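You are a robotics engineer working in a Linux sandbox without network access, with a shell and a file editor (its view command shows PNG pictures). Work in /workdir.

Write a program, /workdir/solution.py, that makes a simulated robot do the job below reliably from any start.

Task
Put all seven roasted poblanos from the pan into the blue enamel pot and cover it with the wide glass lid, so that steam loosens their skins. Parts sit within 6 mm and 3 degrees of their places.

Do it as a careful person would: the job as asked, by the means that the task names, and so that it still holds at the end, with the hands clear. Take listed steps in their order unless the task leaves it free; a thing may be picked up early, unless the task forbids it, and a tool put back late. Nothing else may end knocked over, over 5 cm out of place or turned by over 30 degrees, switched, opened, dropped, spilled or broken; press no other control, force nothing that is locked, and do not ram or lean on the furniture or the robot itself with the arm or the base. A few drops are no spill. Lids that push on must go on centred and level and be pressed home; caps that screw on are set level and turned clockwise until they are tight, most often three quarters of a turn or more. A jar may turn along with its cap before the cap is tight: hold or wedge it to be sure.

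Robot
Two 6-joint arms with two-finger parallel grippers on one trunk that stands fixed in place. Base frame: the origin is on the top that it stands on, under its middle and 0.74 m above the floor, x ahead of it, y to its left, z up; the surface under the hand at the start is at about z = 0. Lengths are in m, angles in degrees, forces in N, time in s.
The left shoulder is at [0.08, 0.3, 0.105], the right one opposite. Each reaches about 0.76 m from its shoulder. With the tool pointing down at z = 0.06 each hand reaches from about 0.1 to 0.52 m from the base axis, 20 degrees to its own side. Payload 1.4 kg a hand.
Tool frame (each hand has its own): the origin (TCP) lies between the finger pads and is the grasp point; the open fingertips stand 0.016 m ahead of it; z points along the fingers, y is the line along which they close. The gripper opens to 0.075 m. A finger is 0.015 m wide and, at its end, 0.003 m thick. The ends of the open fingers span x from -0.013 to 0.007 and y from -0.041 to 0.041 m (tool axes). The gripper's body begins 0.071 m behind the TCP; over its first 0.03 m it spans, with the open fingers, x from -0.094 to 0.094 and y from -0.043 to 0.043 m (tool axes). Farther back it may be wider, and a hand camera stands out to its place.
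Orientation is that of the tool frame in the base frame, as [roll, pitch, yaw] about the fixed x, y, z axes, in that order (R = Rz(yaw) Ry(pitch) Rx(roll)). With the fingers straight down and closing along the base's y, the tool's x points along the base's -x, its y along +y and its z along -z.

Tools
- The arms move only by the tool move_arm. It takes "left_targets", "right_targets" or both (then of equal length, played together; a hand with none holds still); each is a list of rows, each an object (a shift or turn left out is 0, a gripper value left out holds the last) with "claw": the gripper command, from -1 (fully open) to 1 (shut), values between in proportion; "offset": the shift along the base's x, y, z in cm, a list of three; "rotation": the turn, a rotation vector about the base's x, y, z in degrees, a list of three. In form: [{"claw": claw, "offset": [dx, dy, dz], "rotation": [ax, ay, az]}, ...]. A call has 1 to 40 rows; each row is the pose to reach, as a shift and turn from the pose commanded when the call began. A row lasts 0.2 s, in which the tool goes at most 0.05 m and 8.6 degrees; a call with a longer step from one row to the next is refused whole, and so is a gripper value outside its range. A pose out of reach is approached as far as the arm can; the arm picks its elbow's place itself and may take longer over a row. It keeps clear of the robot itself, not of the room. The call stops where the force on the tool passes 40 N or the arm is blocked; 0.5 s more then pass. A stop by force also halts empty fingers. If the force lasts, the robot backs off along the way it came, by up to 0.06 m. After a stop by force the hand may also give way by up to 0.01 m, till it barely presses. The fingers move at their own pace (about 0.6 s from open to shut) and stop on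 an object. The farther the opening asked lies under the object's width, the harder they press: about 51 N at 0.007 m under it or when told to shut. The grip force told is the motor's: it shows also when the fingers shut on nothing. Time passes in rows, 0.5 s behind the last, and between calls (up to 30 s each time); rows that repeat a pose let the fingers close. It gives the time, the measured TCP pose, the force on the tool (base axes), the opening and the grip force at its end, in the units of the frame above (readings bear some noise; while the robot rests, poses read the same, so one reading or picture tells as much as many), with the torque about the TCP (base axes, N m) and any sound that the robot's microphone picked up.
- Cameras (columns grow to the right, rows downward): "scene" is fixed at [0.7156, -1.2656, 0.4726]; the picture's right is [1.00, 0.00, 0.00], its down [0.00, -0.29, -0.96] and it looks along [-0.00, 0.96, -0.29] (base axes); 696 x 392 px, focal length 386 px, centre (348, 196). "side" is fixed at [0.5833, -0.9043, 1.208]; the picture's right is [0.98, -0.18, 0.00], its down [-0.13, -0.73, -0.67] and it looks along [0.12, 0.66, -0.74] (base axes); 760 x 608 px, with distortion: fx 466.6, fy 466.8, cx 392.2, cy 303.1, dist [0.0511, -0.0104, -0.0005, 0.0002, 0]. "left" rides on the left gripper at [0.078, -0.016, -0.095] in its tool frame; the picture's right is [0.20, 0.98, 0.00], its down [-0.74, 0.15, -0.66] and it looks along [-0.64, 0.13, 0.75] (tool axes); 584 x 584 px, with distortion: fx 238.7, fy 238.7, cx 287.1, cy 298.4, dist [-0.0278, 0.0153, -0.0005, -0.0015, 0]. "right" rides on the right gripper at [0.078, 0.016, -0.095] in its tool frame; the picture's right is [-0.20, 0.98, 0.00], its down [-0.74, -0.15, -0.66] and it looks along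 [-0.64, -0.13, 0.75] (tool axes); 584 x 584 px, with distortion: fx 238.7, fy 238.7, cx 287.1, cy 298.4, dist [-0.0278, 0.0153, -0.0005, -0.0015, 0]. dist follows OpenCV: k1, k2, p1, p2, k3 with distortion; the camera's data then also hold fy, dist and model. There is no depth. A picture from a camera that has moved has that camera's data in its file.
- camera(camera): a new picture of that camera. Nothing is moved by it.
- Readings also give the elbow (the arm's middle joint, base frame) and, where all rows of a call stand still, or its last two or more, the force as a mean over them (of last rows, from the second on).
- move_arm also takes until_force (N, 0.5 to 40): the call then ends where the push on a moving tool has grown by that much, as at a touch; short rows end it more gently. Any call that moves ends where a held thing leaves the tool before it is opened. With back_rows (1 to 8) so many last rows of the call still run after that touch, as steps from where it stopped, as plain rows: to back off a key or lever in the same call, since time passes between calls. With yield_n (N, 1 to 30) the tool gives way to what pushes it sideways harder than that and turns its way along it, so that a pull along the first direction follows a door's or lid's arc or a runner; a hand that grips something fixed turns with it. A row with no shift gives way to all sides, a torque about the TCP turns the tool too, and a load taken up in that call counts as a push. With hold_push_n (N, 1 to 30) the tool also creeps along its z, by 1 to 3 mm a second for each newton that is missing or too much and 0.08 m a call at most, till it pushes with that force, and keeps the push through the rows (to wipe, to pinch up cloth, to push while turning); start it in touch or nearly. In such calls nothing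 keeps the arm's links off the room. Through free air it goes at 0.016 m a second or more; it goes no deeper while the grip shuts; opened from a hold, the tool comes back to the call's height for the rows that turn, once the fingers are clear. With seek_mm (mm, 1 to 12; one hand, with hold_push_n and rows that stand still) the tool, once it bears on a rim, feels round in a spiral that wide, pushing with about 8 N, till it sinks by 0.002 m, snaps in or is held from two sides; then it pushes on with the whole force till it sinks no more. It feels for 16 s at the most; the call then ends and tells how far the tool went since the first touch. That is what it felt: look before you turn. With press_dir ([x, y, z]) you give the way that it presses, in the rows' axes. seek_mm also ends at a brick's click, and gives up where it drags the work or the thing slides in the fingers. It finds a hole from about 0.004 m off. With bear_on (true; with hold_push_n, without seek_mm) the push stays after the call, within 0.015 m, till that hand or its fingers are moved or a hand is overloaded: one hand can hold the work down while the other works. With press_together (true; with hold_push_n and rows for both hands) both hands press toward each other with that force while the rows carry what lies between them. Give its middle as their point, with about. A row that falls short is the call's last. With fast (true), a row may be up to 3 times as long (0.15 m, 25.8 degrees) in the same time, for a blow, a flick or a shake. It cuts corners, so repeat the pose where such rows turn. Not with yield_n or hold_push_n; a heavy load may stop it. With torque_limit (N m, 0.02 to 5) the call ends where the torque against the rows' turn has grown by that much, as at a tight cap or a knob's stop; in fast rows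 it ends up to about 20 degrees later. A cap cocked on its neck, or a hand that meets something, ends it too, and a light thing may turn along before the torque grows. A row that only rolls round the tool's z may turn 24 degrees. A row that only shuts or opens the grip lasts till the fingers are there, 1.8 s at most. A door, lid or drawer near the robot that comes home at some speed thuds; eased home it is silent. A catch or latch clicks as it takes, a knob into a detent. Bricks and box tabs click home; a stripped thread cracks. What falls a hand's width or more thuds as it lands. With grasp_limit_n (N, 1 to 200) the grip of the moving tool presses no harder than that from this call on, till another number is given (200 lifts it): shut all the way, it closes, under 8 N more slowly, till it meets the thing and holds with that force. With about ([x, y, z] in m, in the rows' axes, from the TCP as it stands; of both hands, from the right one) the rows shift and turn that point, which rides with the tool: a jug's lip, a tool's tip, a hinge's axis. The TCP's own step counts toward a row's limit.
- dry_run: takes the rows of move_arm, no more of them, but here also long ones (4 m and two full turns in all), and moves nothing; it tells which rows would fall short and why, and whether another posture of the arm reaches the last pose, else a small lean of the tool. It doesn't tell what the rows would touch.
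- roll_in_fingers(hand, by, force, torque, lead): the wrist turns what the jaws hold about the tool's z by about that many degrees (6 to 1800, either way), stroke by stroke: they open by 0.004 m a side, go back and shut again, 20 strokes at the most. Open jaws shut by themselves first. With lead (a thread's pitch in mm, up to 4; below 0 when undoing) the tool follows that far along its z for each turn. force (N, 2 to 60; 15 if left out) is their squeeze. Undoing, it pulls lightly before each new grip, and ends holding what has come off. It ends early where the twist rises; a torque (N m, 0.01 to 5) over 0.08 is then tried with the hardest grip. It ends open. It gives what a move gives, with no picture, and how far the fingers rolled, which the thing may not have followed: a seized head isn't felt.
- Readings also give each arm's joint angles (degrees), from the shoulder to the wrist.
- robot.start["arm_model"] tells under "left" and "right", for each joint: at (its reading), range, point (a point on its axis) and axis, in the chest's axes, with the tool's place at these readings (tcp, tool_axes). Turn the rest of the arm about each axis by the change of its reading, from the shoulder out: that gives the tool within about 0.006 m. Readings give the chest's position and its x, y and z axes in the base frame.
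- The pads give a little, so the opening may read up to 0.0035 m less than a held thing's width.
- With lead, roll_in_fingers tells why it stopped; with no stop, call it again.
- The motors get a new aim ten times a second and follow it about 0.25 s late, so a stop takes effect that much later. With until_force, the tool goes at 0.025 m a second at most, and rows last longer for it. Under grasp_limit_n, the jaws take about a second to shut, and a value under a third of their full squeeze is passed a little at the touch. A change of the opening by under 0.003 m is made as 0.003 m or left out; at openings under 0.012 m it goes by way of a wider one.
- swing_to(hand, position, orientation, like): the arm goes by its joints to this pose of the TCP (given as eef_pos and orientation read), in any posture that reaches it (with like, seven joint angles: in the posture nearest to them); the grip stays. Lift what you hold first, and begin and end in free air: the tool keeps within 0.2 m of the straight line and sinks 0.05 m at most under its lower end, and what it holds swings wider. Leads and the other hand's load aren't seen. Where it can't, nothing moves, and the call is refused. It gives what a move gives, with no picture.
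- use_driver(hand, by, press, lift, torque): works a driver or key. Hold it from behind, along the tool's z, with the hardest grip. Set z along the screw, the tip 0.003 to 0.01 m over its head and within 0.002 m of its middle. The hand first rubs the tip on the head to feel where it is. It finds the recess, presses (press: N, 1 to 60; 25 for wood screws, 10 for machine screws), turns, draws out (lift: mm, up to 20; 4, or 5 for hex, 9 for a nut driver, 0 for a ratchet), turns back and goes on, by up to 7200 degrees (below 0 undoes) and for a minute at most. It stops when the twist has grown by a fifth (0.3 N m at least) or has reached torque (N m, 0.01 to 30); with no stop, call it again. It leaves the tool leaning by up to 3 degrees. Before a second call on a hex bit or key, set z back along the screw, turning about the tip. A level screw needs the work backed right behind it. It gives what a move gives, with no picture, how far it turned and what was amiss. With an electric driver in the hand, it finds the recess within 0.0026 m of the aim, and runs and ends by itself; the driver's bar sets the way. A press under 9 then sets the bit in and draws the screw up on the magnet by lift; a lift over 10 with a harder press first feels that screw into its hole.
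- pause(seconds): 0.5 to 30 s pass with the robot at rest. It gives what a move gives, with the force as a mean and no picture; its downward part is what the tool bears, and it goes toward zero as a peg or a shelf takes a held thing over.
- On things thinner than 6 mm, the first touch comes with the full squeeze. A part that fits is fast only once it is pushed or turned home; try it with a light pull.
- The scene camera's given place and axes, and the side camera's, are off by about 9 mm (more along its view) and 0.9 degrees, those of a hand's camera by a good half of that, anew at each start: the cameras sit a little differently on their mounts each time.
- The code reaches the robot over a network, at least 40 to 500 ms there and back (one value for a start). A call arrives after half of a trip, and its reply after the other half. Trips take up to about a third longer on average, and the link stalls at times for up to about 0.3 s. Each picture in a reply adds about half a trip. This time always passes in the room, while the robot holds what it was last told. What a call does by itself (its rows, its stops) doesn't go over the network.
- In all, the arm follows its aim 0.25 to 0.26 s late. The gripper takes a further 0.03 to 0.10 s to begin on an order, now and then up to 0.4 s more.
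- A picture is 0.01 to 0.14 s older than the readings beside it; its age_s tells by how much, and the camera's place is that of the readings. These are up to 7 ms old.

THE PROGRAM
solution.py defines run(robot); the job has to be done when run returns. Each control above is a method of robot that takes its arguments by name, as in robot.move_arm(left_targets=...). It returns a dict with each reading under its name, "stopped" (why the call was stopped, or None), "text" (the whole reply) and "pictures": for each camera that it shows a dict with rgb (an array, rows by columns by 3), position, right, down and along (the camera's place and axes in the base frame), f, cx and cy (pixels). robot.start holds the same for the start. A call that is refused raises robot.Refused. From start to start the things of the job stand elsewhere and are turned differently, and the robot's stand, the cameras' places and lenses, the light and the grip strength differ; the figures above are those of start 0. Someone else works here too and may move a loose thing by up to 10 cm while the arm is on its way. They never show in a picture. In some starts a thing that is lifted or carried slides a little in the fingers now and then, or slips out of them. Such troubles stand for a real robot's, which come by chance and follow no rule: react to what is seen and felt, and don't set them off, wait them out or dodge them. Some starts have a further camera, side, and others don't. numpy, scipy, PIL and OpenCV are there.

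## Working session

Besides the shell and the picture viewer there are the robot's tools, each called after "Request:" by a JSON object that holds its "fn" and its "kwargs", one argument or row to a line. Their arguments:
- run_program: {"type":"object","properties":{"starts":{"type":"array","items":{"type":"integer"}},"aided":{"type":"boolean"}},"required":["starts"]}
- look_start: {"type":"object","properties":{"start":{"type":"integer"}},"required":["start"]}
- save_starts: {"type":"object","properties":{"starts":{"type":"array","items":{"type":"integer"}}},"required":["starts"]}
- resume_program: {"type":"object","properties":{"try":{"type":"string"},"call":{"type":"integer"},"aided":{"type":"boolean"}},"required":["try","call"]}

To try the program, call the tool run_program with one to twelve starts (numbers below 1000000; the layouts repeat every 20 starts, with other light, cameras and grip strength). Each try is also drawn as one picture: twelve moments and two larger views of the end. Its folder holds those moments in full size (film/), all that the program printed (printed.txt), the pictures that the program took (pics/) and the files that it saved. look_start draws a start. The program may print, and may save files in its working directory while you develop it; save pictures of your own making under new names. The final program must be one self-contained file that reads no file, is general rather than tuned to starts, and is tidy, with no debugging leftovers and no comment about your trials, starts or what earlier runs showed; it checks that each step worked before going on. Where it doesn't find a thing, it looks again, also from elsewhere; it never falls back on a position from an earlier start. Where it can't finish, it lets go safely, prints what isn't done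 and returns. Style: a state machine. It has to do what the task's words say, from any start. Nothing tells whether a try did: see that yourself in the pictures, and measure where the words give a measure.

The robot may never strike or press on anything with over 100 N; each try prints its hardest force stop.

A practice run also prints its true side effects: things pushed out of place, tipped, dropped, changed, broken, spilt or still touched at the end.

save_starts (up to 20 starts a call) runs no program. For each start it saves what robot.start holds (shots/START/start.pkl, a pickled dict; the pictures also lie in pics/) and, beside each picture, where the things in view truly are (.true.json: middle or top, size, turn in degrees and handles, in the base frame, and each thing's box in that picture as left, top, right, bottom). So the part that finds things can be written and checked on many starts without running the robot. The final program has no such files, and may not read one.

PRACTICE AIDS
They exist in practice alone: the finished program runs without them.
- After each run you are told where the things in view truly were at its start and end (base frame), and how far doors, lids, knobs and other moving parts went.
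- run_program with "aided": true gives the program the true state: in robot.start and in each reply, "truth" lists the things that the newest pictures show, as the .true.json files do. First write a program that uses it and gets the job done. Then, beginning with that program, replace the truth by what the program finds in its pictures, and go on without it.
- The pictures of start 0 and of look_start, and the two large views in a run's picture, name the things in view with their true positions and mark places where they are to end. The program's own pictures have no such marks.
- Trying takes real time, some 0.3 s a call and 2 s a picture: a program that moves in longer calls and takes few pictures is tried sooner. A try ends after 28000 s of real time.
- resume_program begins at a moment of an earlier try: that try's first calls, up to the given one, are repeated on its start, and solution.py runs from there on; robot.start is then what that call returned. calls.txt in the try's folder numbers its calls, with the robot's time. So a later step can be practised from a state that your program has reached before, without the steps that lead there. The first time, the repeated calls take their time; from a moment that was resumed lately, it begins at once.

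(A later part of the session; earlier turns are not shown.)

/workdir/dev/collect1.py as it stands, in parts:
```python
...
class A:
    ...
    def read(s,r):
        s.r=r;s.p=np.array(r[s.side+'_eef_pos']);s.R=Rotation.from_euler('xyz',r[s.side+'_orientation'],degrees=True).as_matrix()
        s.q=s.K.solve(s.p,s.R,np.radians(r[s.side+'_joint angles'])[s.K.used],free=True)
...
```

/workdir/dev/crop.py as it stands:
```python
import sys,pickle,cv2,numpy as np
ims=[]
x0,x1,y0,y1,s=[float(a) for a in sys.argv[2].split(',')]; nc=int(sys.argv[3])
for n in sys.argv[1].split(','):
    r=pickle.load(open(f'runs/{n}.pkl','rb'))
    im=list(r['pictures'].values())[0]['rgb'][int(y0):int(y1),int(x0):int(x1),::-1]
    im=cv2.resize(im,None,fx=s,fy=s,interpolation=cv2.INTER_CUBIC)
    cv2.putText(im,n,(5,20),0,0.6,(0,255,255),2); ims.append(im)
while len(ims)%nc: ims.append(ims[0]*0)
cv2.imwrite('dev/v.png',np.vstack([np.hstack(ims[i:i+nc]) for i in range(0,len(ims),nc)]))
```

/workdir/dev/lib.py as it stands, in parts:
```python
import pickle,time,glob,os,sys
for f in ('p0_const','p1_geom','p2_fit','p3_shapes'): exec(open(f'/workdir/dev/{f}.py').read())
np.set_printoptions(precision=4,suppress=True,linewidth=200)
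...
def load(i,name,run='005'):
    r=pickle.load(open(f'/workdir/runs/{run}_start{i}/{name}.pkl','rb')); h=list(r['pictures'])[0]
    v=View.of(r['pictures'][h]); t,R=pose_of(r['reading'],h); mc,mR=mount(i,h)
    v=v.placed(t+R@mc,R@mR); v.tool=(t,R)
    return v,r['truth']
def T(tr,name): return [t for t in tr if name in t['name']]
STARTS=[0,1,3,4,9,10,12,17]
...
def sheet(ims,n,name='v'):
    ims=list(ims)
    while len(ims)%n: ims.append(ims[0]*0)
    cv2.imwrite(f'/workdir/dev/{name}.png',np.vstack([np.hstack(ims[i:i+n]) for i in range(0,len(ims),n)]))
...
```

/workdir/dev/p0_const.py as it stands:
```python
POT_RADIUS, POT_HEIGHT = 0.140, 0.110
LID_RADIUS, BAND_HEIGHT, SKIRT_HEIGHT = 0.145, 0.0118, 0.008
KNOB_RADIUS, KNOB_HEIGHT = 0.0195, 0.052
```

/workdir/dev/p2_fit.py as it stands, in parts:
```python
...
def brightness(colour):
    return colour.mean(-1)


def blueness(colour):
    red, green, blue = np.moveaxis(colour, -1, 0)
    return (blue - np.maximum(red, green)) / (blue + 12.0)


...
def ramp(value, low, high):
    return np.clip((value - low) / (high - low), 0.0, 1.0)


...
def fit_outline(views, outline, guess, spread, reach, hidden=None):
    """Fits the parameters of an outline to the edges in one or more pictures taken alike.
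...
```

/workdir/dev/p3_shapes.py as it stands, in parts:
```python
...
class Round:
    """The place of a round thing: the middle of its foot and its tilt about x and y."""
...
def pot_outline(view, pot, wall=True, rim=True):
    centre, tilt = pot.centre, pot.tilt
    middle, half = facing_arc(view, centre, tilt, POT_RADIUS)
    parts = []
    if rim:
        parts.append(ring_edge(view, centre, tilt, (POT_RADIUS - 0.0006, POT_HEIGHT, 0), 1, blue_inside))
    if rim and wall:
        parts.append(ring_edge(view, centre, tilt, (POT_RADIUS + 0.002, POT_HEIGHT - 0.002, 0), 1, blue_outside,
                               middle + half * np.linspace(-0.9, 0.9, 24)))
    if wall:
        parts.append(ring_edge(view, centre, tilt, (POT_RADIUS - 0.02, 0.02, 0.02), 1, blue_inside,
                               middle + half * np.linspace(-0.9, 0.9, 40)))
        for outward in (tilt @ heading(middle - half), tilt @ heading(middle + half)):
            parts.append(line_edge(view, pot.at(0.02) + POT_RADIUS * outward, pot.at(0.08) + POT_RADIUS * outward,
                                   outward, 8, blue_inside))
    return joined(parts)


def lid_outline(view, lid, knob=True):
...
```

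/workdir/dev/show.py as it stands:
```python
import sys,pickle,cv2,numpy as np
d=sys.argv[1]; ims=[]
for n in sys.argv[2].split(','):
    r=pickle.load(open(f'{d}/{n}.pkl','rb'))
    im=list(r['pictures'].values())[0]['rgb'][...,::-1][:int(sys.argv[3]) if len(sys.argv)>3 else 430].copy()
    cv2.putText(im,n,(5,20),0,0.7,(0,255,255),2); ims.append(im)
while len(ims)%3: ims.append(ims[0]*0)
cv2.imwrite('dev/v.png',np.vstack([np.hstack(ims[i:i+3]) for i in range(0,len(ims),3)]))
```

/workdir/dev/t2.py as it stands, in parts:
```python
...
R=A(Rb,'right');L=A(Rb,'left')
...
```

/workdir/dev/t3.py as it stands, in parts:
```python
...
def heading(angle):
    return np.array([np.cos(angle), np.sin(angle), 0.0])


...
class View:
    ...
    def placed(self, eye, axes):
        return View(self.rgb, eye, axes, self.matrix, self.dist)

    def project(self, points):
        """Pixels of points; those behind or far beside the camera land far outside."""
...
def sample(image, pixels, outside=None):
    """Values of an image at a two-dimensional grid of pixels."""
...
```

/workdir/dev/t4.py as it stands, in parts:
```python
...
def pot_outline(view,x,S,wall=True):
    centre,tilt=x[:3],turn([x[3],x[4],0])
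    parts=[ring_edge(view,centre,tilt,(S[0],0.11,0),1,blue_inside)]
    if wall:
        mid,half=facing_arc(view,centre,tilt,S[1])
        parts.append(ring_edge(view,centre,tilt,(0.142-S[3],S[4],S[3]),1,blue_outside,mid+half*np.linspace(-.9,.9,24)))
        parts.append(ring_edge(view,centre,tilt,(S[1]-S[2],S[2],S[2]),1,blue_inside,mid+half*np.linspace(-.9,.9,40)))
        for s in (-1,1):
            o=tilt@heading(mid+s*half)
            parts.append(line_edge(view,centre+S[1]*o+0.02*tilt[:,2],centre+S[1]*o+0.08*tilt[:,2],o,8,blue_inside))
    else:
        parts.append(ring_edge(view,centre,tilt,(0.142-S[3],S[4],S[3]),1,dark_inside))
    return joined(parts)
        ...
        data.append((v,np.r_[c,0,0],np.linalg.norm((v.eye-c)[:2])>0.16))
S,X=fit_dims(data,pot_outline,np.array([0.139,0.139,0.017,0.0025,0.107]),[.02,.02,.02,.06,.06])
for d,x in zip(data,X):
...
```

```bash
cd /workdir; sed -i 's/(0.142-S\[3\],S\[4\],S\[3\])/(S[3],S[4],0)/; s/np.array(\[0.139,0.139,0.017,0.0025,0.107\]),\[.02,.02,.02,.06,.06\])/np.array([0.1415,0.142,0.02,0.144,0.108]),[.02,.02,.02,.06,.06],extra=lambda S:[(S[1]-.142)*1e6])/' dev/t4.py; sed -i 's/(0.142-S\[3\],S\[4\],S\[3\])/(S[3],S[4],0)/' dev/t4.py; python dev/t4.py | head -14
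```

```text
[0.89 0.8  0.88 0.88 0.74 0.89 0.89 0.77 0.92 0.93 0.65 0.92 0.83 0.81 0.88 0.79 0.78 0.93 0.84 0.86 0.85 0.83 0.79 0.77]
[0.1416 0.142  0.0177 0.1443 0.1079] 0.33808369237823954
[0.89 0.79 0.86 0.87 0.75 0.9  0.88 0.76 0.91 0.93 0.64 0.93 0.83 0.81 0.87 0.79 0.78 0.91 0.83 0.86 0.83 0.81 0.8  0.79]
[0.1416 0.142  0.0176 0.1442 0.1079] 0.3380032744936363
[0.87 0.79 0.87 0.86 0.75 0.89 0.88 0.76 0.91 0.93 0.65 0.93 0.83 0.81 0.87 0.8  0.78 0.91 0.83 0.86 0.84 0.82 0.8  0.79]
[0.1415 0.142  0.0179 0.1442 0.108 ] 0.19482560827880746
[0.86 0.8  0.87 0.86 0.74 0.89 0.88 0.76 0.91 0.92 0.66 0.92 0.83 0.81 0.87 0.8  0.78 0.91 0.82 0.88 0.84 0.82 0.8  0.79]
[0.1415 0.142  0.0179 0.1442 0.1081] 0.19198931656760926
[14.1 33.2 21. ] [ 2.8 -4.3] [-5.5 20.5 10.1]
[ 6.9 31.   9.1] [ 3.1 -4.6] [-7.8 21.   4.7]
[26.6 -8.8  6. ] [-1.8 -5.2] [ 0.3  0.4 10.6]
[16.4 11.1 16.5] [ 0.  -4.1] [-1.3 11.  11.2]
[14.7 17.3 16.8] [ 0.1 -4.1] [ 1.5 16.8 14.6]
[23.6 -0.8  7.2] [-1.1 -5.2] [-3.4  4.9  8. ]
```

```bash
cd /workdir; sed -i 's/POT_RADIUS, POT_HEIGHT = 0.140/POT_RADIUS, POT_HEIGHT = 0.142/' dev/p0_const.py; sed -i 's/(POT_RADIUS - 0.02, 0.02, 0.02)/(POT_RADIUS - 0.018, 0.018, 0.018)/' dev/p3_shapes.py; python dev/t6.py | grep -E "obs1|obs9"; cat > dev/t7.py <<'E'
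exec(open('/workdir/dev/lib.py').read())
ims=[]
for n in ('pan0','pep0a','pep5b'):
  for i in STARTS:
    v,tr=load(i,n); c=np.array(T(tr,'roasting pan')[0]['centre'])
    g=np.arange(-.24,.24,.002); X,Y=np.meshgrid(g,g); P=np.dstack([c[0]-Y,c[1]-X,0*X+.02])
    ims.append(sample(v.rgb,v.project(P),(255,0,255))[...,::-1].copy())
sheet(ims,8)
E
python dev/t7.py
```

```text
   obs1 0.0 pot [-0.3  0.6] 1.0 lid 0.8 err [ 0.1 -0.3 -0.4] tilt 2.2 3 true [  1.  14. 135.]
   obs9 0.0 pot [-0.1  0.6] 1.0 lid 0.91 err [-0.1  0.2 -0.2] tilt 0.4 0 true [  1.  -2. 102.]
   obs1 0.0 pot [1.4 1.7] 0.96 lid 0.78 err [0.6 2.3 0.2] tilt 4.3 5 true [ -5.   3. 127.]
   obs9 0.0 pot [2.2 2.4] 0.98 lid 0.79 err [2.2 3.2 0.1] tilt 0.7 0 true [  1.   0. 102.]
   obs1 0.0 pot [1.3 0.8] 0.98 lid 0.82 err [ 0.4  1.4 -0.1] tilt 3.1 3 true [ -7.  10. 139.]
   obs9 0.0 pot [1.8 1.7] 0.97 lid 0.95 err [0.4 2.  0.8] tilt 0.6 0 true [  2.  -3. 102.]
   obs1 0.0 pot [0.7 0.9] 0.98 lid 0.78 err [ 0.5  0.6 -1.2] tilt 2.5 3 true [ -5.   8. 138.]
   obs9 0.0 pot [1.  1.6] 0.98 lid 0.93 err [ 0.9  1.5 -0.6] tilt 0.5 0 true [  0.  -1. 102.]
   obs1 0.0 pot [ 1.2 -0.1] 0.97 lid 0.83 err [ 1.  -0.2 -0.5] tilt 0.7 1 true [ -7.   0. 133.]
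   obs9 0.0 pot [1.8 0.2] 0.98 lid 0.89 err [ 1.4  0.4 -0.4] tilt 0.3 0 true [  1.  -1. 102.]
   obs1 0.0 pot [0.9 1.8] 0.92 lid 0.87 err [0.1 0.9 0.6] tilt 4.6 5 true [-16. -12. 129.]
   obs9 0.0 pot [1.4 2.6] 0.95 lid 0.95 err [-0.   2.1  1.6] tilt 0.5 0 true [  0.  -2. 102.]
   obs1 0.0 pot [3.5 3.6] 0.93 lid 0.84 err [2.3 3.2 3. ] tilt 4.2 4 true [-16.   5. 134.]
   obs9 0.0 pot [4.1 4.2] 0.95 lid 0.96 err [2.9 3.7 3.4] tilt 1.0 0 true [  0.  -2. 102.]
   obs1 0.0 pot [ 3. -0.] 0.96 lid 0.8 err [ 1.9  0.4 -0.8] tilt 4.0 5 true [ -5.   1. 126.]
   obs9 0.0 pot [3.3 0.2] 0.95 lid 0.87 err [ 2.4  0.4 -0.8] tilt 0.7 0 true [  3.   0. 102.]
```

View /workdir/dev/v.png

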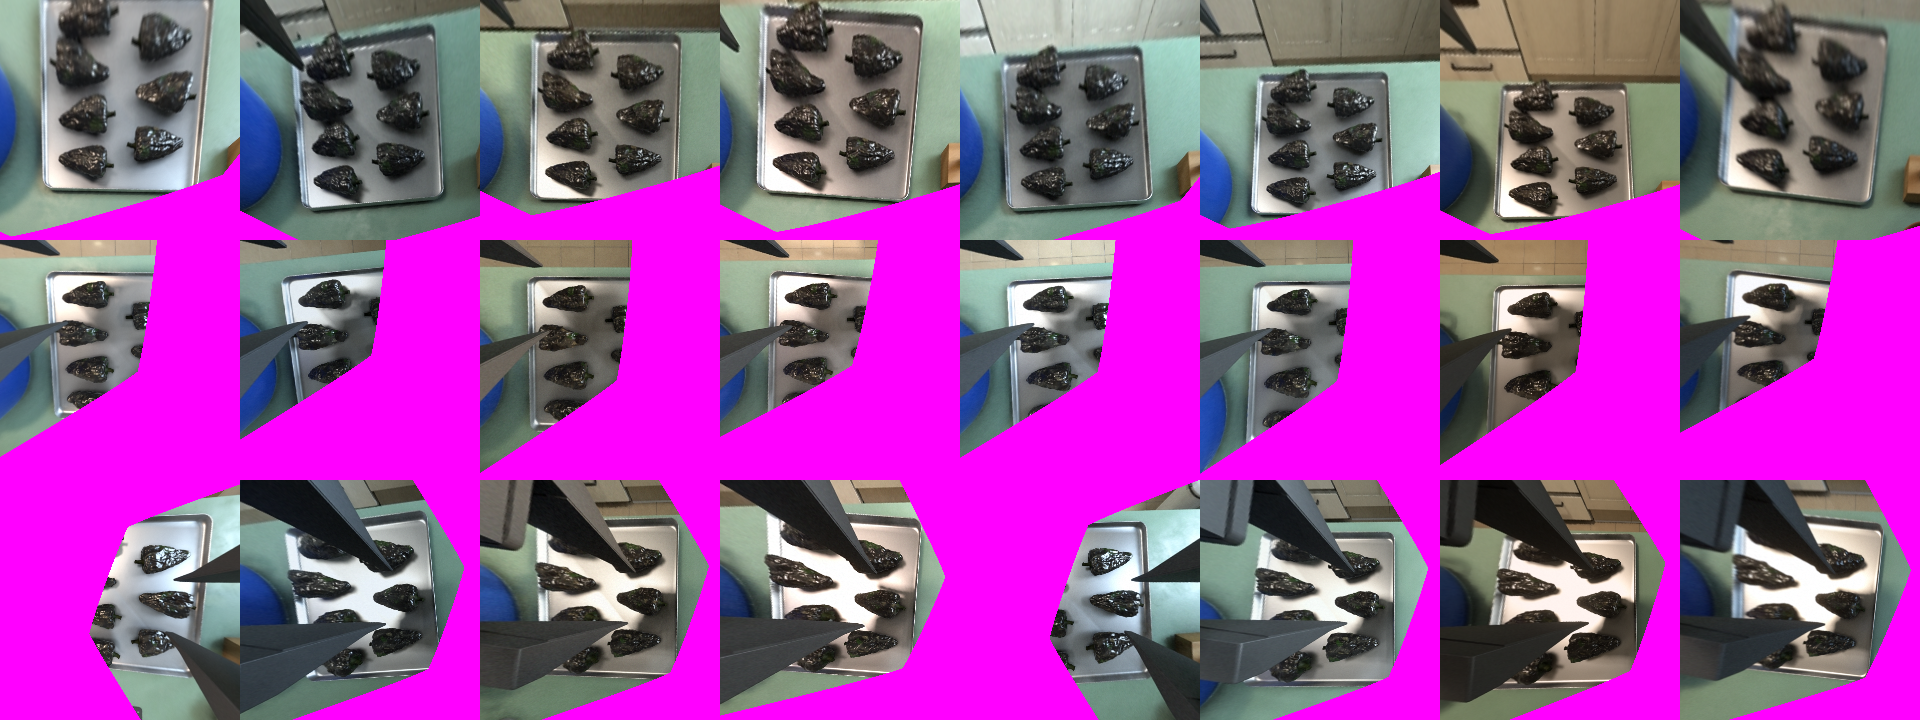

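```bash
cd /workdir; cat > dev/p4_find.py <<'E'


# ---------------------------------------------------------------- finding things in a picture

CELL = 0.002


def disc(diameter):
    size = 2 * int(diameter / CELL / 2) + 1
    return cv2.getStructuringElement(cv2.MORPH_ELLIPSE, (size, size))


def square_grid(centre, reach, height, cell=CELL):
    steps = np.arange(-reach, reach + cell / 2, cell)
    x, y = np.meshgrid(centre[0] + steps, centre[1] + steps, indexing="ij")
    return np.dstack([x, y, np.full_like(x, height)])


def cover(mask, pixels, margin):
    """Marks the convex hull of some pixels in a mask."""
    hull = cv2.convexHull(np.clip(pixels, -3000, 3000).astype(np.int32))
    cv2.fillConvexPoly(mask, hull, 1)
    cv2.polylines(mask, [hull], True, 1, 2 * margin)


def hand_mask(view, width):
    """What the gripper hides from its own camera, given in tool axes."""
    mask = np.zeros(view.rgb.shape[:2], np.uint8)
    finger = np.array([[-0.006, 0, 0.017], [0.007, 0, 0.017], [0.007, 0.004, 0.017], [0.007, 0.008, -0.012],
                       [0.007, 0.024, -0.05], [-0.052, 0, -0.036], [-0.07, 0, -0.06], [-0.07, 0.024, -0.06]])
    for side in (1, -1):
        cover(mask, view.project((finger + [0, width / 2, 0]) * [1, side, 1]), 3)
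    mask[400:] = 1
    return mask


def pot_mask(view, pot):
    mask = np.zeros(view.rgb.shape[:2], np.uint8)
    rim = (POT_RADIUS + 0.004) * np.c_[np.cos(FULL_CIRCLE), np.sin(FULL_CIRCLE), 0 * FULL_CIRCLE] @ pot.tilt.T
    pixels = view.project(np.r_[pot.at(0.01) + rim, pot.at(POT_HEIGHT) + rim])
    pixels = pixels[pixels[:, 0] > -4000]
    if len(pixels) > 2:
        cover(mask, pixels, 1)
    return mask


def locate_pot(view):
    """The place on the table where an upright pot would cover the blue of the picture best, or None."""
    rows, cols = np.mgrid[3:400:7, 3:view.rgb.shape[1]:7].reshape(2, -1)
    rays = view.rays(np.c_[cols, rows])
    useful = (view.hidden[rows, cols] == 0) & (rays[:, 2] < -0.15)
    colour = cv2.blur(view.rgb, (5, 5))[rows, cols][useful].astype(np.float32)
    vote = ramp(blueness(colour), 0.15, 0.35) - 0.35
    slope = (rays[useful, :2] / -rays[useful, 2:]).astype(np.float32)
    top, span = view.eye[:2] + slope * (view.eye[2] - POT_HEIGHT), slope * POT_HEIGHT
    best = np.array([0.35, 0.0])
    for reach, cell in ((0.48, 0.04), (0.04, 0.008)):
        places = square_grid(best, reach, 0, cell)[..., :2].reshape(-1, 2)
        offset = (places[:, None] - top).astype(np.float32)
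        share = np.clip((offset * span).sum(2) / ((span ** 2).sum(1) + 1e-9), 0, 1)
        score = (((offset - share[..., None] * span) ** 2).sum(2) < POT_RADIUS ** 2) @ vote
        best = places[np.argmax(score)]
    return np.r_[best, 0.0] if score.max() > 25 else None


def fit_pot(view, guess, doubt=1.0):
    wall = np.linalg.norm((view.eye - guess)[:2]) > POT_RADIUS + 0.025
    values, support, seen = fit_outline([view], lambda values: pot_outline(view, Round(values), wall),
                                        np.r_[guess, 0, 0], [0.02, 0.02, 0.015 * doubt, 0.05 * doubt, 0.05 * doubt],
                                        35, view.hidden)
    return Round(values, support) if support > 0.55 and seen > 0.45 else None


def fit_lid(view, guess, knob=True, reach=35):
    values, support, seen = fit_outline([view], lambda values: lid_outline(view, Round(values), knob),
                                        guess, [0.02, 0.02, 0.02, 0.06, 0.06], reach, view.hidden)
    return Round(values, support) if support > 0.55 and seen > 0.4 else None


def find_lid(view, centre, reach, height):
    """The lid whose foot lies at about this height: dark spots are tried as its knob."""
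    grid = square_grid(centre, reach, height + KNOB_HEIGHT, 2 * CELL)
    pixels = view.project(grid)
    light = np.log(brightness(sample(view.rgb, pixels).astype(np.float32)) + 8)
    spot = cv2.GaussianBlur(light, None, 8) - cv2.GaussianBlur(light, None, 3)
    spot[sample(view.hidden, pixels, 1) > 0] = 0
    peaks = np.argwhere((spot == ndimage.maximum_filter(spot, 9)) & (spot > 0.06))
    best = None
    for row, col in sorted(peaks, key=lambda peak: -spot[tuple(peak)])[:12]:
        lid = fit_lid(view, [*grid[row, col, :2], height, 0, 0])
        if lid and (best is None or lid.support > best.support):
            best = lid
        if best and best.support > 0.75:
            break
    return best


class Poblano:
    """Middle, direction towards the stem, and the length and width of the body."""

    def __init__(self, centre, angle, length, width, whole):
        self.centre, self.angle, self.length, self.width, self.whole = centre, angle, length, width, whole


def dark_things(view, grid, unknown):
    """A map from above of what is far darker than its surroundings, and neither blue nor plain shadow."""
    colour = sample(view.rgb, view.project(grid)).astype(np.float32)
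    light = cv2.GaussianBlur(brightness(colour), None, 0.7) + 4
    ground = cv2.morphologyEx(np.where(unknown, 0, cv2.medianBlur(light, 5)), cv2.MORPH_CLOSE, disc(0.09))
    dark = (light < 0.5 * ground) & (blueness(cv2.blur(colour, (3, 3))) < 0.25) & ~unknown
    dark = cv2.morphologyEx(dark.astype(np.uint8), cv2.MORPH_CLOSE, disc(0.009))
    return cv2.morphologyEx(ndimage.binary_fill_holes(dark).astype(np.uint8), cv2.MORPH_OPEN, disc(0.016))
E
sed -i "s/'p3_shapes')/'p3_shapes','p4_find')/" dev/lib.py
python - <<'E'
s=open('/workdir/dev/lib.py').read()
s=s.replace("v=v.placed(t+R@mc,R@mR); v.tool=(t,R)","hid=hand_mask(v.placed(mc,mR),r['reading'][h+'_gripper_width']); v=v.placed(t+R@mc,R@mR); v.tool=(t,R); v.hidden=hid; v.reading=r['reading']; v.side=h; v.mount=(mc,mR)")
open('/workdir/dev/lib.py','w').write(s)
E
cat > dev/t8.py <<'E'
exec(open('/workdir/dev/lib.py').read())
for i in STARTS:
    out=[]
    for n in ('pan0','pot0','pot1','obs0','lid0','obs9'):
        v,tr=load(i,n); t0=time.time(); g=locate_pot(v); p=g is not None and fit_pot(v,g); c=T(tr,'pot'); c=np.array(c[0]['centre']) if c else np.zeros(3)
        out.append(f"{n} {None if g is None else ((g-c)[:2]*1000).round()} {p and (round(p.support,2),np.degrees(p.values[3:]).round(1))}")
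    print(i,*out,round(time.time()-t0,2))
    out=[]
    for n in ('lid0','lid1','lid2','lid3','lid9','obs9'):
        v,tr=load(i,n); t0=time.time(); l=find_lid(v,[.35,.3],.4,0 if n[-1]!='9' else .102); c=np.array(T(tr,'lid')[0]['centre'])
        out.append(f"{n} {l and (round(l.support,2),((l.at(.03)-c)*1000).round())} {time.time()-t0:.1f}")
    print('   ',*out)
ims=[]
for n in ('pan0','pep0a','pep5b','pep3a'):
  for i in STARTS:
    v,tr=load(i,n); c=np.array(T(tr,'roasting pan')[0]['centre'])
    G=square_grid(c,.24,.02); unk=sample(v.hidden,v.project(G),1)>0
    m=dark_things(v,G,unk); im=sample(v.rgb,v.project(G),(255,0,255))[...,::-1].copy(); im[unk]=im[unk]//2+np.uint8([100,0,100])
    cv2.drawContours(im,cv2.findContours(m,cv2.RETR_LIST,cv2.CHAIN_APPROX_NONE)[0],-1,(0,255,255),1)
    ims.append(im)
sheet(ims,8)
E
python dev/t8.py | sed 's/np.float64//g; s/array//g'
```

```text
0 pan0 [34. 22.] ((0.87), ([-1.1, -5.3])) pot0 [18. 38.] ((0.87), ([ 2.9, -4.4])) pot1 [ 2. 22.] ((0.9), ([ 3.1, -4.8])) obs0 [26.  6.] ((0.88), ([-1.7, -5.2])) lid0 [ 26. -10.] None obs9 [26.  6.] ((0.66), ([-1.6, -5.7])) 0.14
    lid0 ((0.96), ([14., 10., 16.])) 0.1 lid1 ((0.93), ([ 7., -1., 10.])) 0.1 lid2 ((0.92), ([5., 0., 6.])) 0.1 lid3 ((0.91), ([2., 0., 5.])) 0.1 lid9 ((0.77), ([ -3., -21.,  10.])) 0.1 obs9 ((0.91), ([15., -4.,  5.])) 0.2
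1 pan0 [-26. -10.] ((0.79), ([-4.1, -1.1])) pot0 [22. 14.] ((0.86), ([ 0.1, -4.1])) pot1 [14. -2.] ((0.92), ([ 0.4, -4.5])) obs0 [22.  6.] ((0.89), ([-1. , -5.1])) lid0 [30.  6.] ((0.89), ([ 0.1, -1. ])) obs9 [22. 14.] ((0.59), ([-0.3, -5.5])) 0.16
    lid0 ((0.98), ([ 2., 12.,  5.])) 0.1 lid1 ((0.97), ([-0.,  8.,  2.])) 0.1 lid2 ((0.95), ([1., 5., 2.])) 0.1 lid3 ((0.88), ([-1.,  4.,  2.])) 0.1 lid9 ((0.86), ([ 4., -6.,  2.])) 0.3 obs9 ((0.79), ([14.,  5.,  7.])) 0.1
3 pan0 [16. -0.] ((0.76), ([-0.5, -1. ])) pot0 [16. 16.] ((0.88), ([ 1.7, -1.1])) pot1 [-0.  8.] ((0.97), ([ 1.9, -1.8])) obs0 [16. 16.] ((0.91), ([ 0.7, -0.9])) lid0 [-8. -0.] None obs9 [16. 16.] ((0.64), ([ 1. , -1.6])) 0.15
    lid0 ((0.98), ([2., 9., 3.])) 0.2 lid1 ((0.93), ([0., 6., 2.])) 0.1 lid2 ((0.91), ([-0.,  7.,  1.])) 0.1 lid3 ((0.8), ([-1.,  6.,  1.])) 0.1 lid9 ((0.79), ([ 4., -4.,  2.])) 0.1 obs9 ((0.94), ([12.,  3., 10.])) 0.4
4 pan0 [23. 32.] ((0.87), ([-0.3, -3.8])) pot0 [ 7. 32.] ((0.92), ([ 2.9, -1.9])) pot1 [-1. 16.] ((0.96), ([ 3.3, -2.3])) obs0 [23. 24.] ((0.92), ([ 1.5, -3.7])) lid0 [15. -8.] None obs9 [23. 32.] ((0.58), ([ 1.5, -4.8])) 0.15
    lid0 ((0.97), ([3., 6., 4.])) 0.1 lid1 ((0.95), ([1., 3., 3.])) 0.2 lid2 ((0.97), ([2., 2., 2.])) 0.1 lid3 ((0.92), ([1., 1., 1.])) 0.1 lid9 ((0.79), ([ 1., -6.,  3.])) 0.2 obs9 ((0.94), ([10., 12., 17.])) 0.2
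9 pan0 [-10.  12.] ((0.83), ([-0.7,  1.6])) pot0 [-2.  4.] ((0.82), ([-0.3,  1. ])) pot1 [-2.  4.] ((0.98), ([0.3, 0.8])) obs0 [6. 4.] ((0.86), ([-0.5, -1.3])) lid0 [ 22. -36.] None obs9 [6. 4.] ((0.61), ([-0.6, -1.9])) 0.16
    lid0 ((0.93), ([  4., -16.,  -2.])) 0.1 lid1 ((0.9), ([-1., -8., -4.])) 0.1 lid2 ((0.91), ([ 0., -5., -2.])) 0.1 lid3 ((0.79), ([ 1., -2., -2.])) 0.1 lid9 ((0.86), ([-4.,  2.,  0.])) 0.2 obs9 ((0.89), ([ 1.,  2., -1.])) 0.5
10 pan0 [-22.  -4.] ((0.82), ([-0.7,  4.3])) pot0 [  2. -20.] ((0.79), ([-3.1,  1.7])) pot1 [  2. -20.] ((0.97), ([-2.8,  1.3])) obs0 [ -6. -20.] ((0.9), ([-2.1,  2.8])) lid0 None False obs9 [ -6. -12.] ((0.57), ([-1.4,  1.8])) 0.15
    lid0 ((0.96), ([-22., -24., -29.])) 0.2 lid1 ((0.97), ([-11., -13., -14.])) 0.2 lid2 ((0.92), ([-9., -2., -8.])) 0.1 lid3 ((0.77), ([-3., -3., -9.])) 0.1 lid9 ((0.78), ([ 9., 23., -4.])) 0.3 obs9 ((0.95), ([ -5.,  -9., -15.])) 0.5
12 pan0 [-19.  -4.] ((0.86), ([-0.2,  5.3])) pot0 [ -3. -28.] ((0.84), ([-2.8,  4.2])) pot1 [ -3. -20.] ((0.96), ([-2.9,  3.8])) obs0 [-19. -20.] ((0.84), ([-1.7,  5.1])) lid0 [-35.   4.] None obs9 [ -67. -300.] None 0.11
    lid0 ((0.95), ([-8., 15., -3.])) 0.1 lid1 ((0.97), ([-5.,  4., -2.])) 0.1 lid2 ((0.99), ([-4.,  4., -1.])) 0.1 lid3 ((0.94), ([-4.,  1., -1.])) 0.1 lid9 ((0.92), ([9., 4., 2.])) 0.1 obs9 ((0.86), ([138., 553.,  -2.])) 0.2
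17 pan0 [54. 22.] ((0.77), ([ 0.3, -1.5])) pot0 [14. 22.] ((0.82), ([ 3.4, -0.5])) pot1 [-2.  6.] ((0.86), ([ 3.1, -1.5])) obs0 [14. 22.] ((0.78), ([ 1.9, -1.1])) lid0 [ 6. -2.] ((0.83), ([ 1.5, -0.2])) obs9 [22. 22.] None 0.15
    lid0 ((0.93), ([5., 5., 7.])) 0.1 lid1 ((0.95), ([1., 5., 3.])) 0.1 lid2 ((0.97), ([0., 5., 2.])) 0.1 lid3 ((0.86), ([-1.,  4.,  2.])) 0.1 lid9 ((0.93), ([ 4., -3.,  3.])) 0.3 obs9 ((0.87), ([15.,  7., 15.])) 0.3
```

View /workdir/dev/v.png

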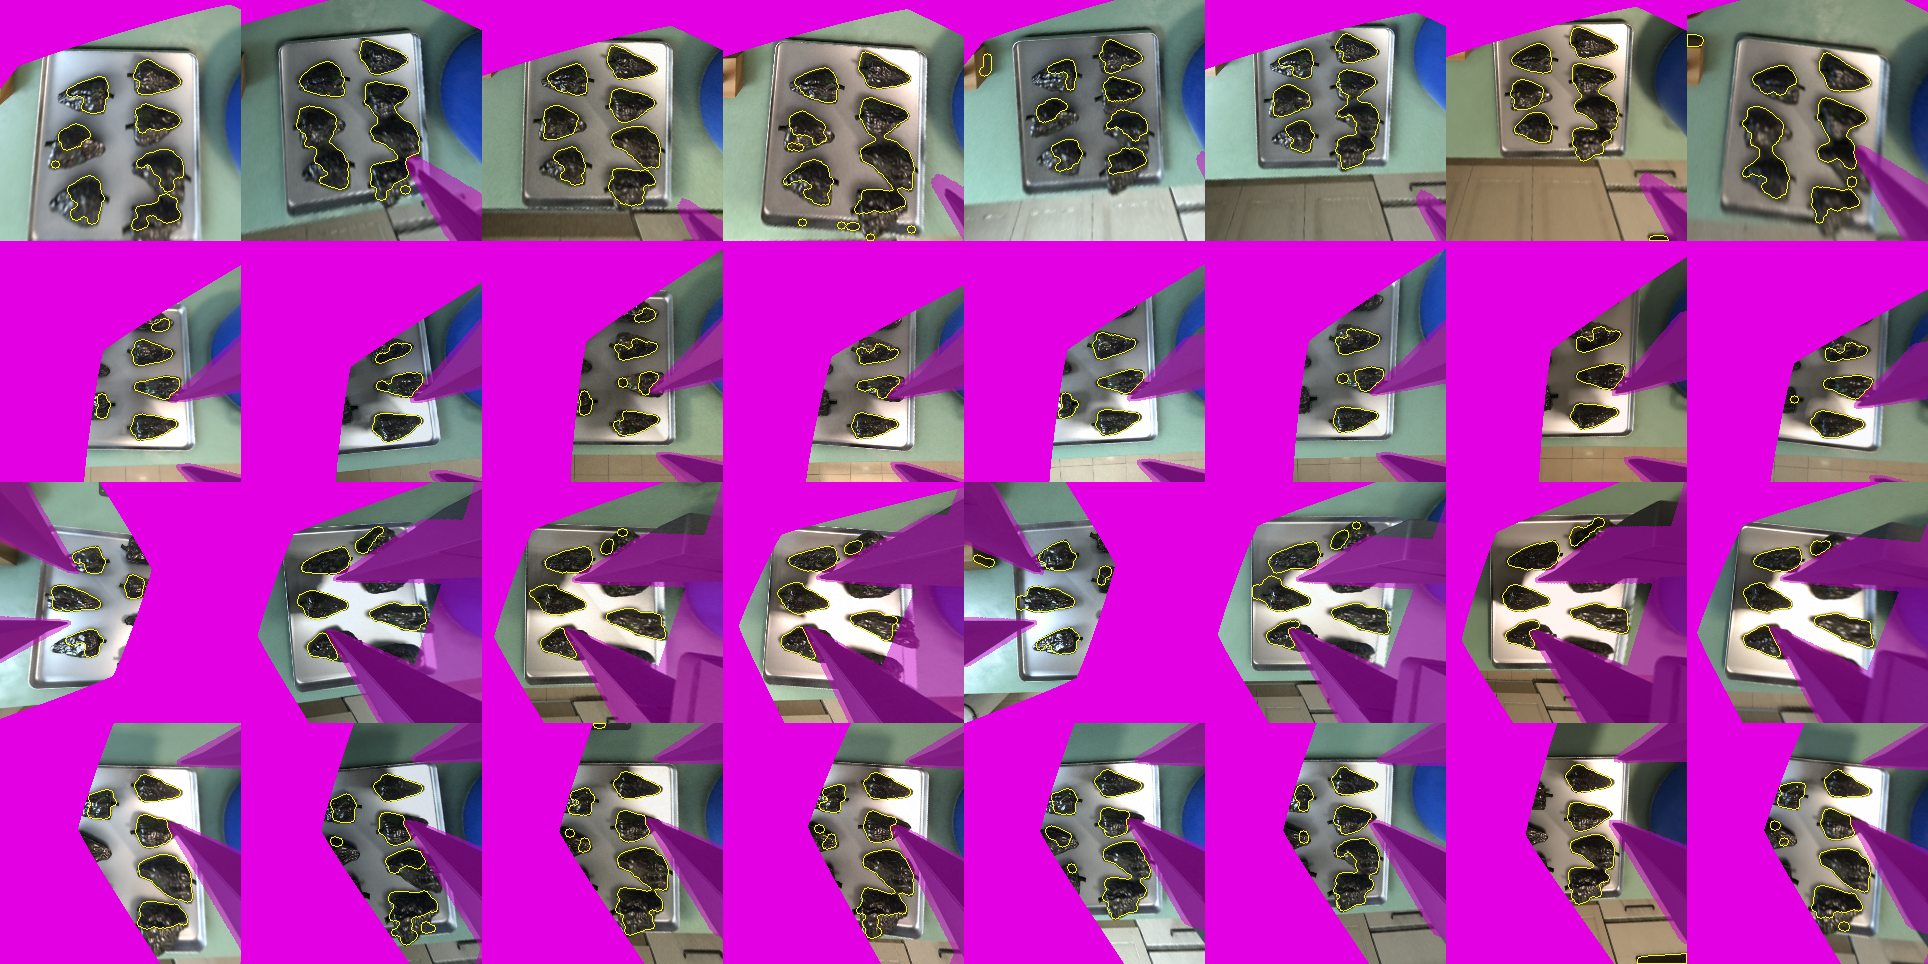

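```bash
cd /workdir; python dev/show.py runs/005_start12 obs0,obs9,pep0a 400; cp dev/v.png dev/v2.png; python dev/crop.py 005_start1/pep0a,005_start9/pep5a,005_start0/pep5a,005_start17/pep3a,005_start9/pep3b,005_start4/pep5b 60,520,20,330,1.35 3; python - <<'E'
import cv2,numpy as np
a=cv2.imread('/workdir/dev/v2.png'); b=cv2.imread('/workdir/dev/v.png'); a=cv2.resize(a,(b.shape[1],int(a.shape[0]*b.shape[1]/a.shape[1]))); cv2.imwrite('/workdir/dev/v.png',np.vstack([a,b]))
E
```

```text
(no output)
```

View /workdir/dev/v.png

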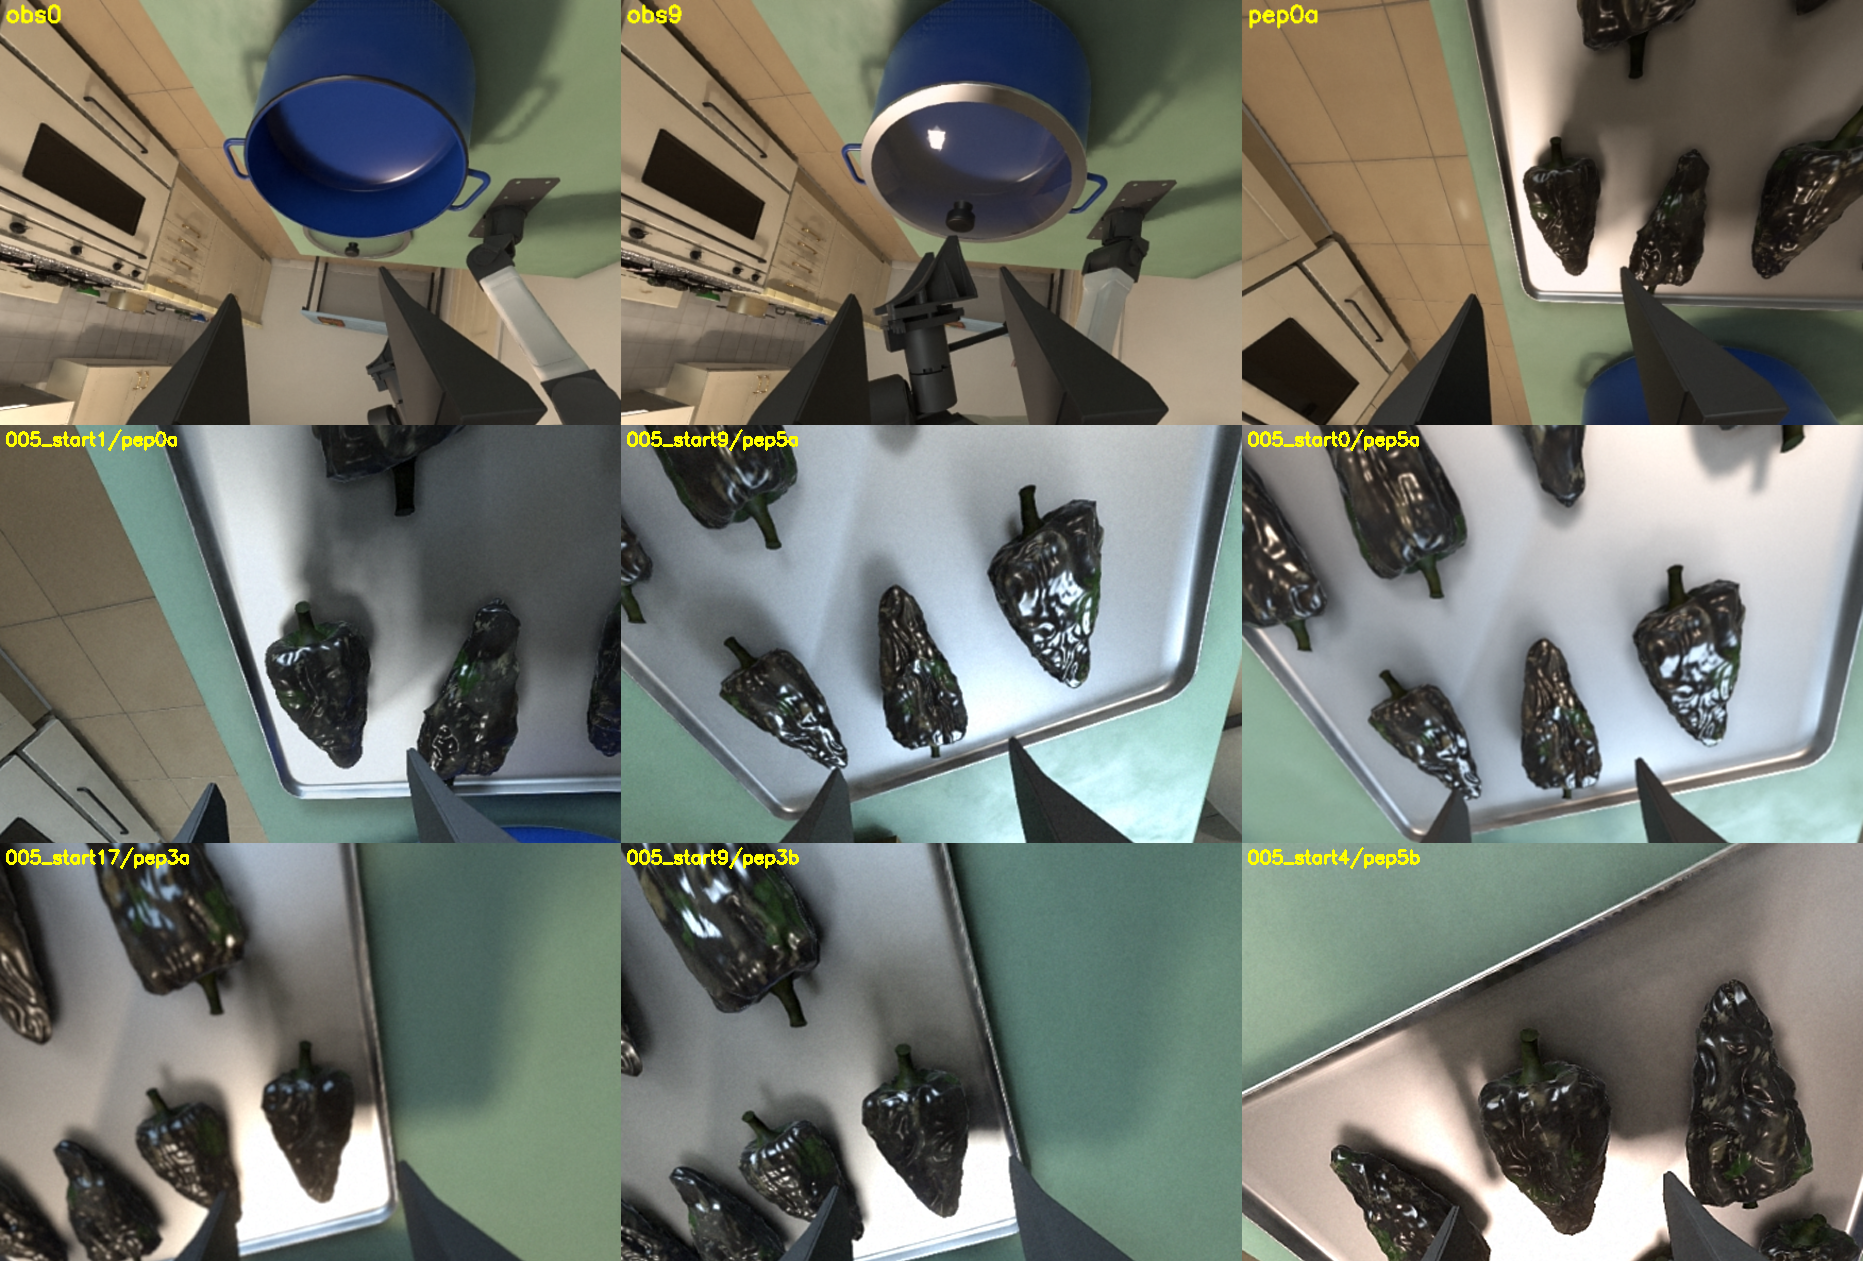

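```bash
cd /workdir; python - <<'E'
s=open('dev/p4_find.py').read()
s=s[:s.index('class Poblano')]+'''class Poblano:
    """Where a poblano lies, where its stem points, how well it matches and how much of it shows."""

    OUTLINE = np.array([[-0.055, 0.004], [-0.04, 0.011], [-0.02, 0.018], [0.0, 0.0225],
                        [0.02, 0.0255], [0.032, 0.022], [0.038, 0.012]])

    def __init__(self, centre, angle, match=0.0, seen=1.0):
        self.centre, self.angle, self.match, self.seen = np.array(centre, float), angle, match, seen

    def distance(self, points):
        """How far points lie outside its body, seen from above."""
        offset = np.asarray(points)[..., :2] - self.centre[:2]
        along = offset @ heading(self.angle)[:2]
        across = np.abs(offset @ heading(self.angle + np.pi / 2)[:2])
        side = across - np.interp(along, *self.OUTLINE.T)
        end = np.maximum(self.OUTLINE[0, 0] - along, along - self.OUTLINE[-1, 0])
        return np.minimum(np.maximum(side, end), 0) + np.hypot(np.maximum(side, 0), np.maximum(end, 0))


def charred_map(view, grid, unknown):
    """From above: 1 where it is dark or wrinkled like charred skin, -1 where not, 0 where unknown."""
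    pixels = view.project(grid)
    colour = sample(cv2.blur(view.rgb, (3, 3)), pixels).astype(np.float32)
    light = brightness(colour) + 4
    ground = cv2.morphologyEx(np.where(unknown, 0, cv2.medianBlur(light, 5)), cv2.MORPH_CLOSE, disc(0.09))
    shade = np.log(brightness(view.rgb.astype(np.float32)) + 10)
    wrinkles = sample(cv2.blur(np.abs(ndimage.gaussian_laplace(shade, 1.3)), (5, 5)), pixels)
    darkest = cv2.erode(light, disc(0.009))
    charred = (ramp(light / np.maximum(ground, 1), 0.65, 0.3)
               + ramp(wrinkles, 0.008, 0.03) * ramp(darkest / np.maximum(ground, 1), 0.9, 0.6))
    charred = np.minimum(charred, 1) * ramp(blueness(colour), 0.4, 0.25)
    return np.where(unknown, 0, 2 * charred - 1).astype(np.float32)


def match_poblanos(charred, grid):
    """The best matches of a poblano's shape in the map, none overlapping another."""
    patch = square_grid([0, 0], 0.068, 0)
    best, best_angle = np.full(charred.shape, -1.0), np.zeros(charred.shape)
    for angle in np.radians(np.arange(0, 360, 5)):
        distance = Poblano([0, 0, 0], angle).distance(patch)
        body, halo = ramp(distance, 0.001, -0.003), ramp(distance, 0.001, 0.004) * (distance < 0.011)
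        score = cv2.filter2D(charred, -1, 0.65 * body / body.sum() - 0.35 * halo / halo.sum(),
                             borderType=cv2.BORDER_CONSTANT)
        best_angle[score > best] = angle
        best = np.maximum(best, score)
    found = []
    while best.max() > 0.3:
        at = np.unravel_index(np.argmax(best), best.shape)
        poblano = Poblano(grid[at], best_angle[at], best[at])
        distance = poblano.distance(grid)
        poblano.seen = np.count_nonzero(charred[distance < 0]) * CELL ** 2 / 0.0033
        best[distance < 0.016] = -1
        found.append(poblano)
    return found
'''
open('dev/p4_find.py','w').write(s)
E
cat > dev/t8.py <<'E'
exec(open('/workdir/dev/lib.py').read())
v,tr=load(12,'obs9'); print(T(tr,'lid'),v.eye); l=find_lid(v,[.35,.3],.4,.102); print(l.values,l.support)
ims=[]
for n in ('pan0','pep0a','pep5a','pep3a'):
  for i in (0,1,9,17):
    v,tr=load(i,n); c=np.array(T(tr,'roasting pan')[0]['centre'])
    G=square_grid(c,.24,.02); unk=sample(v.hidden,v.project(G),1)>0
    t0=time.time(); m=charred_map(v,G,unk); F=match_poblanos(m,G); dt=time.time()-t0
    im=sample(v.rgb,v.project(G),(255,0,255))[...,::-1].copy(); im[unk]=im[unk]//2+np.uint8([60,0,60])
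    for p in F:
        cv2.drawContours(im,cv2.findContours((p.distance(G)<0).astype(np.uint8),cv2.RETR_LIST,cv2.CHAIN_APPROX_NONE)[0],-1,(0,255,255) if p.match>.5 else (0,0,255),1)
        u=((p.centre-G[0,0])/CELL).astype(int); cv2.putText(im,'%d'%(p.match*100),(u[1]-8,u[0]+4),0,.35,(0,255,0))
    ims+=[im,np.dstack([(m*127+128).astype(np.uint8)]*3)]
print(dt); sheet(ims,8)
E
python dev/t8.py
```

```text
[{'name': 'wide glass lid', 'centre': [0.337, 0.082, 0.132], 'size': [0.29, 0.29, 0.06], 'yaw': 32.0, 'tilt': 0, 'foot_top_z': [0.102, 0.162], 'handles': [[0.337, 0.082, 0.154]]}] [ 0.277  -0.2425  0.3373]
[ 0.4797  0.6266  0.1016 -0.273  -0.167 ] 0.8626650048840431
0.18888163566589355
```

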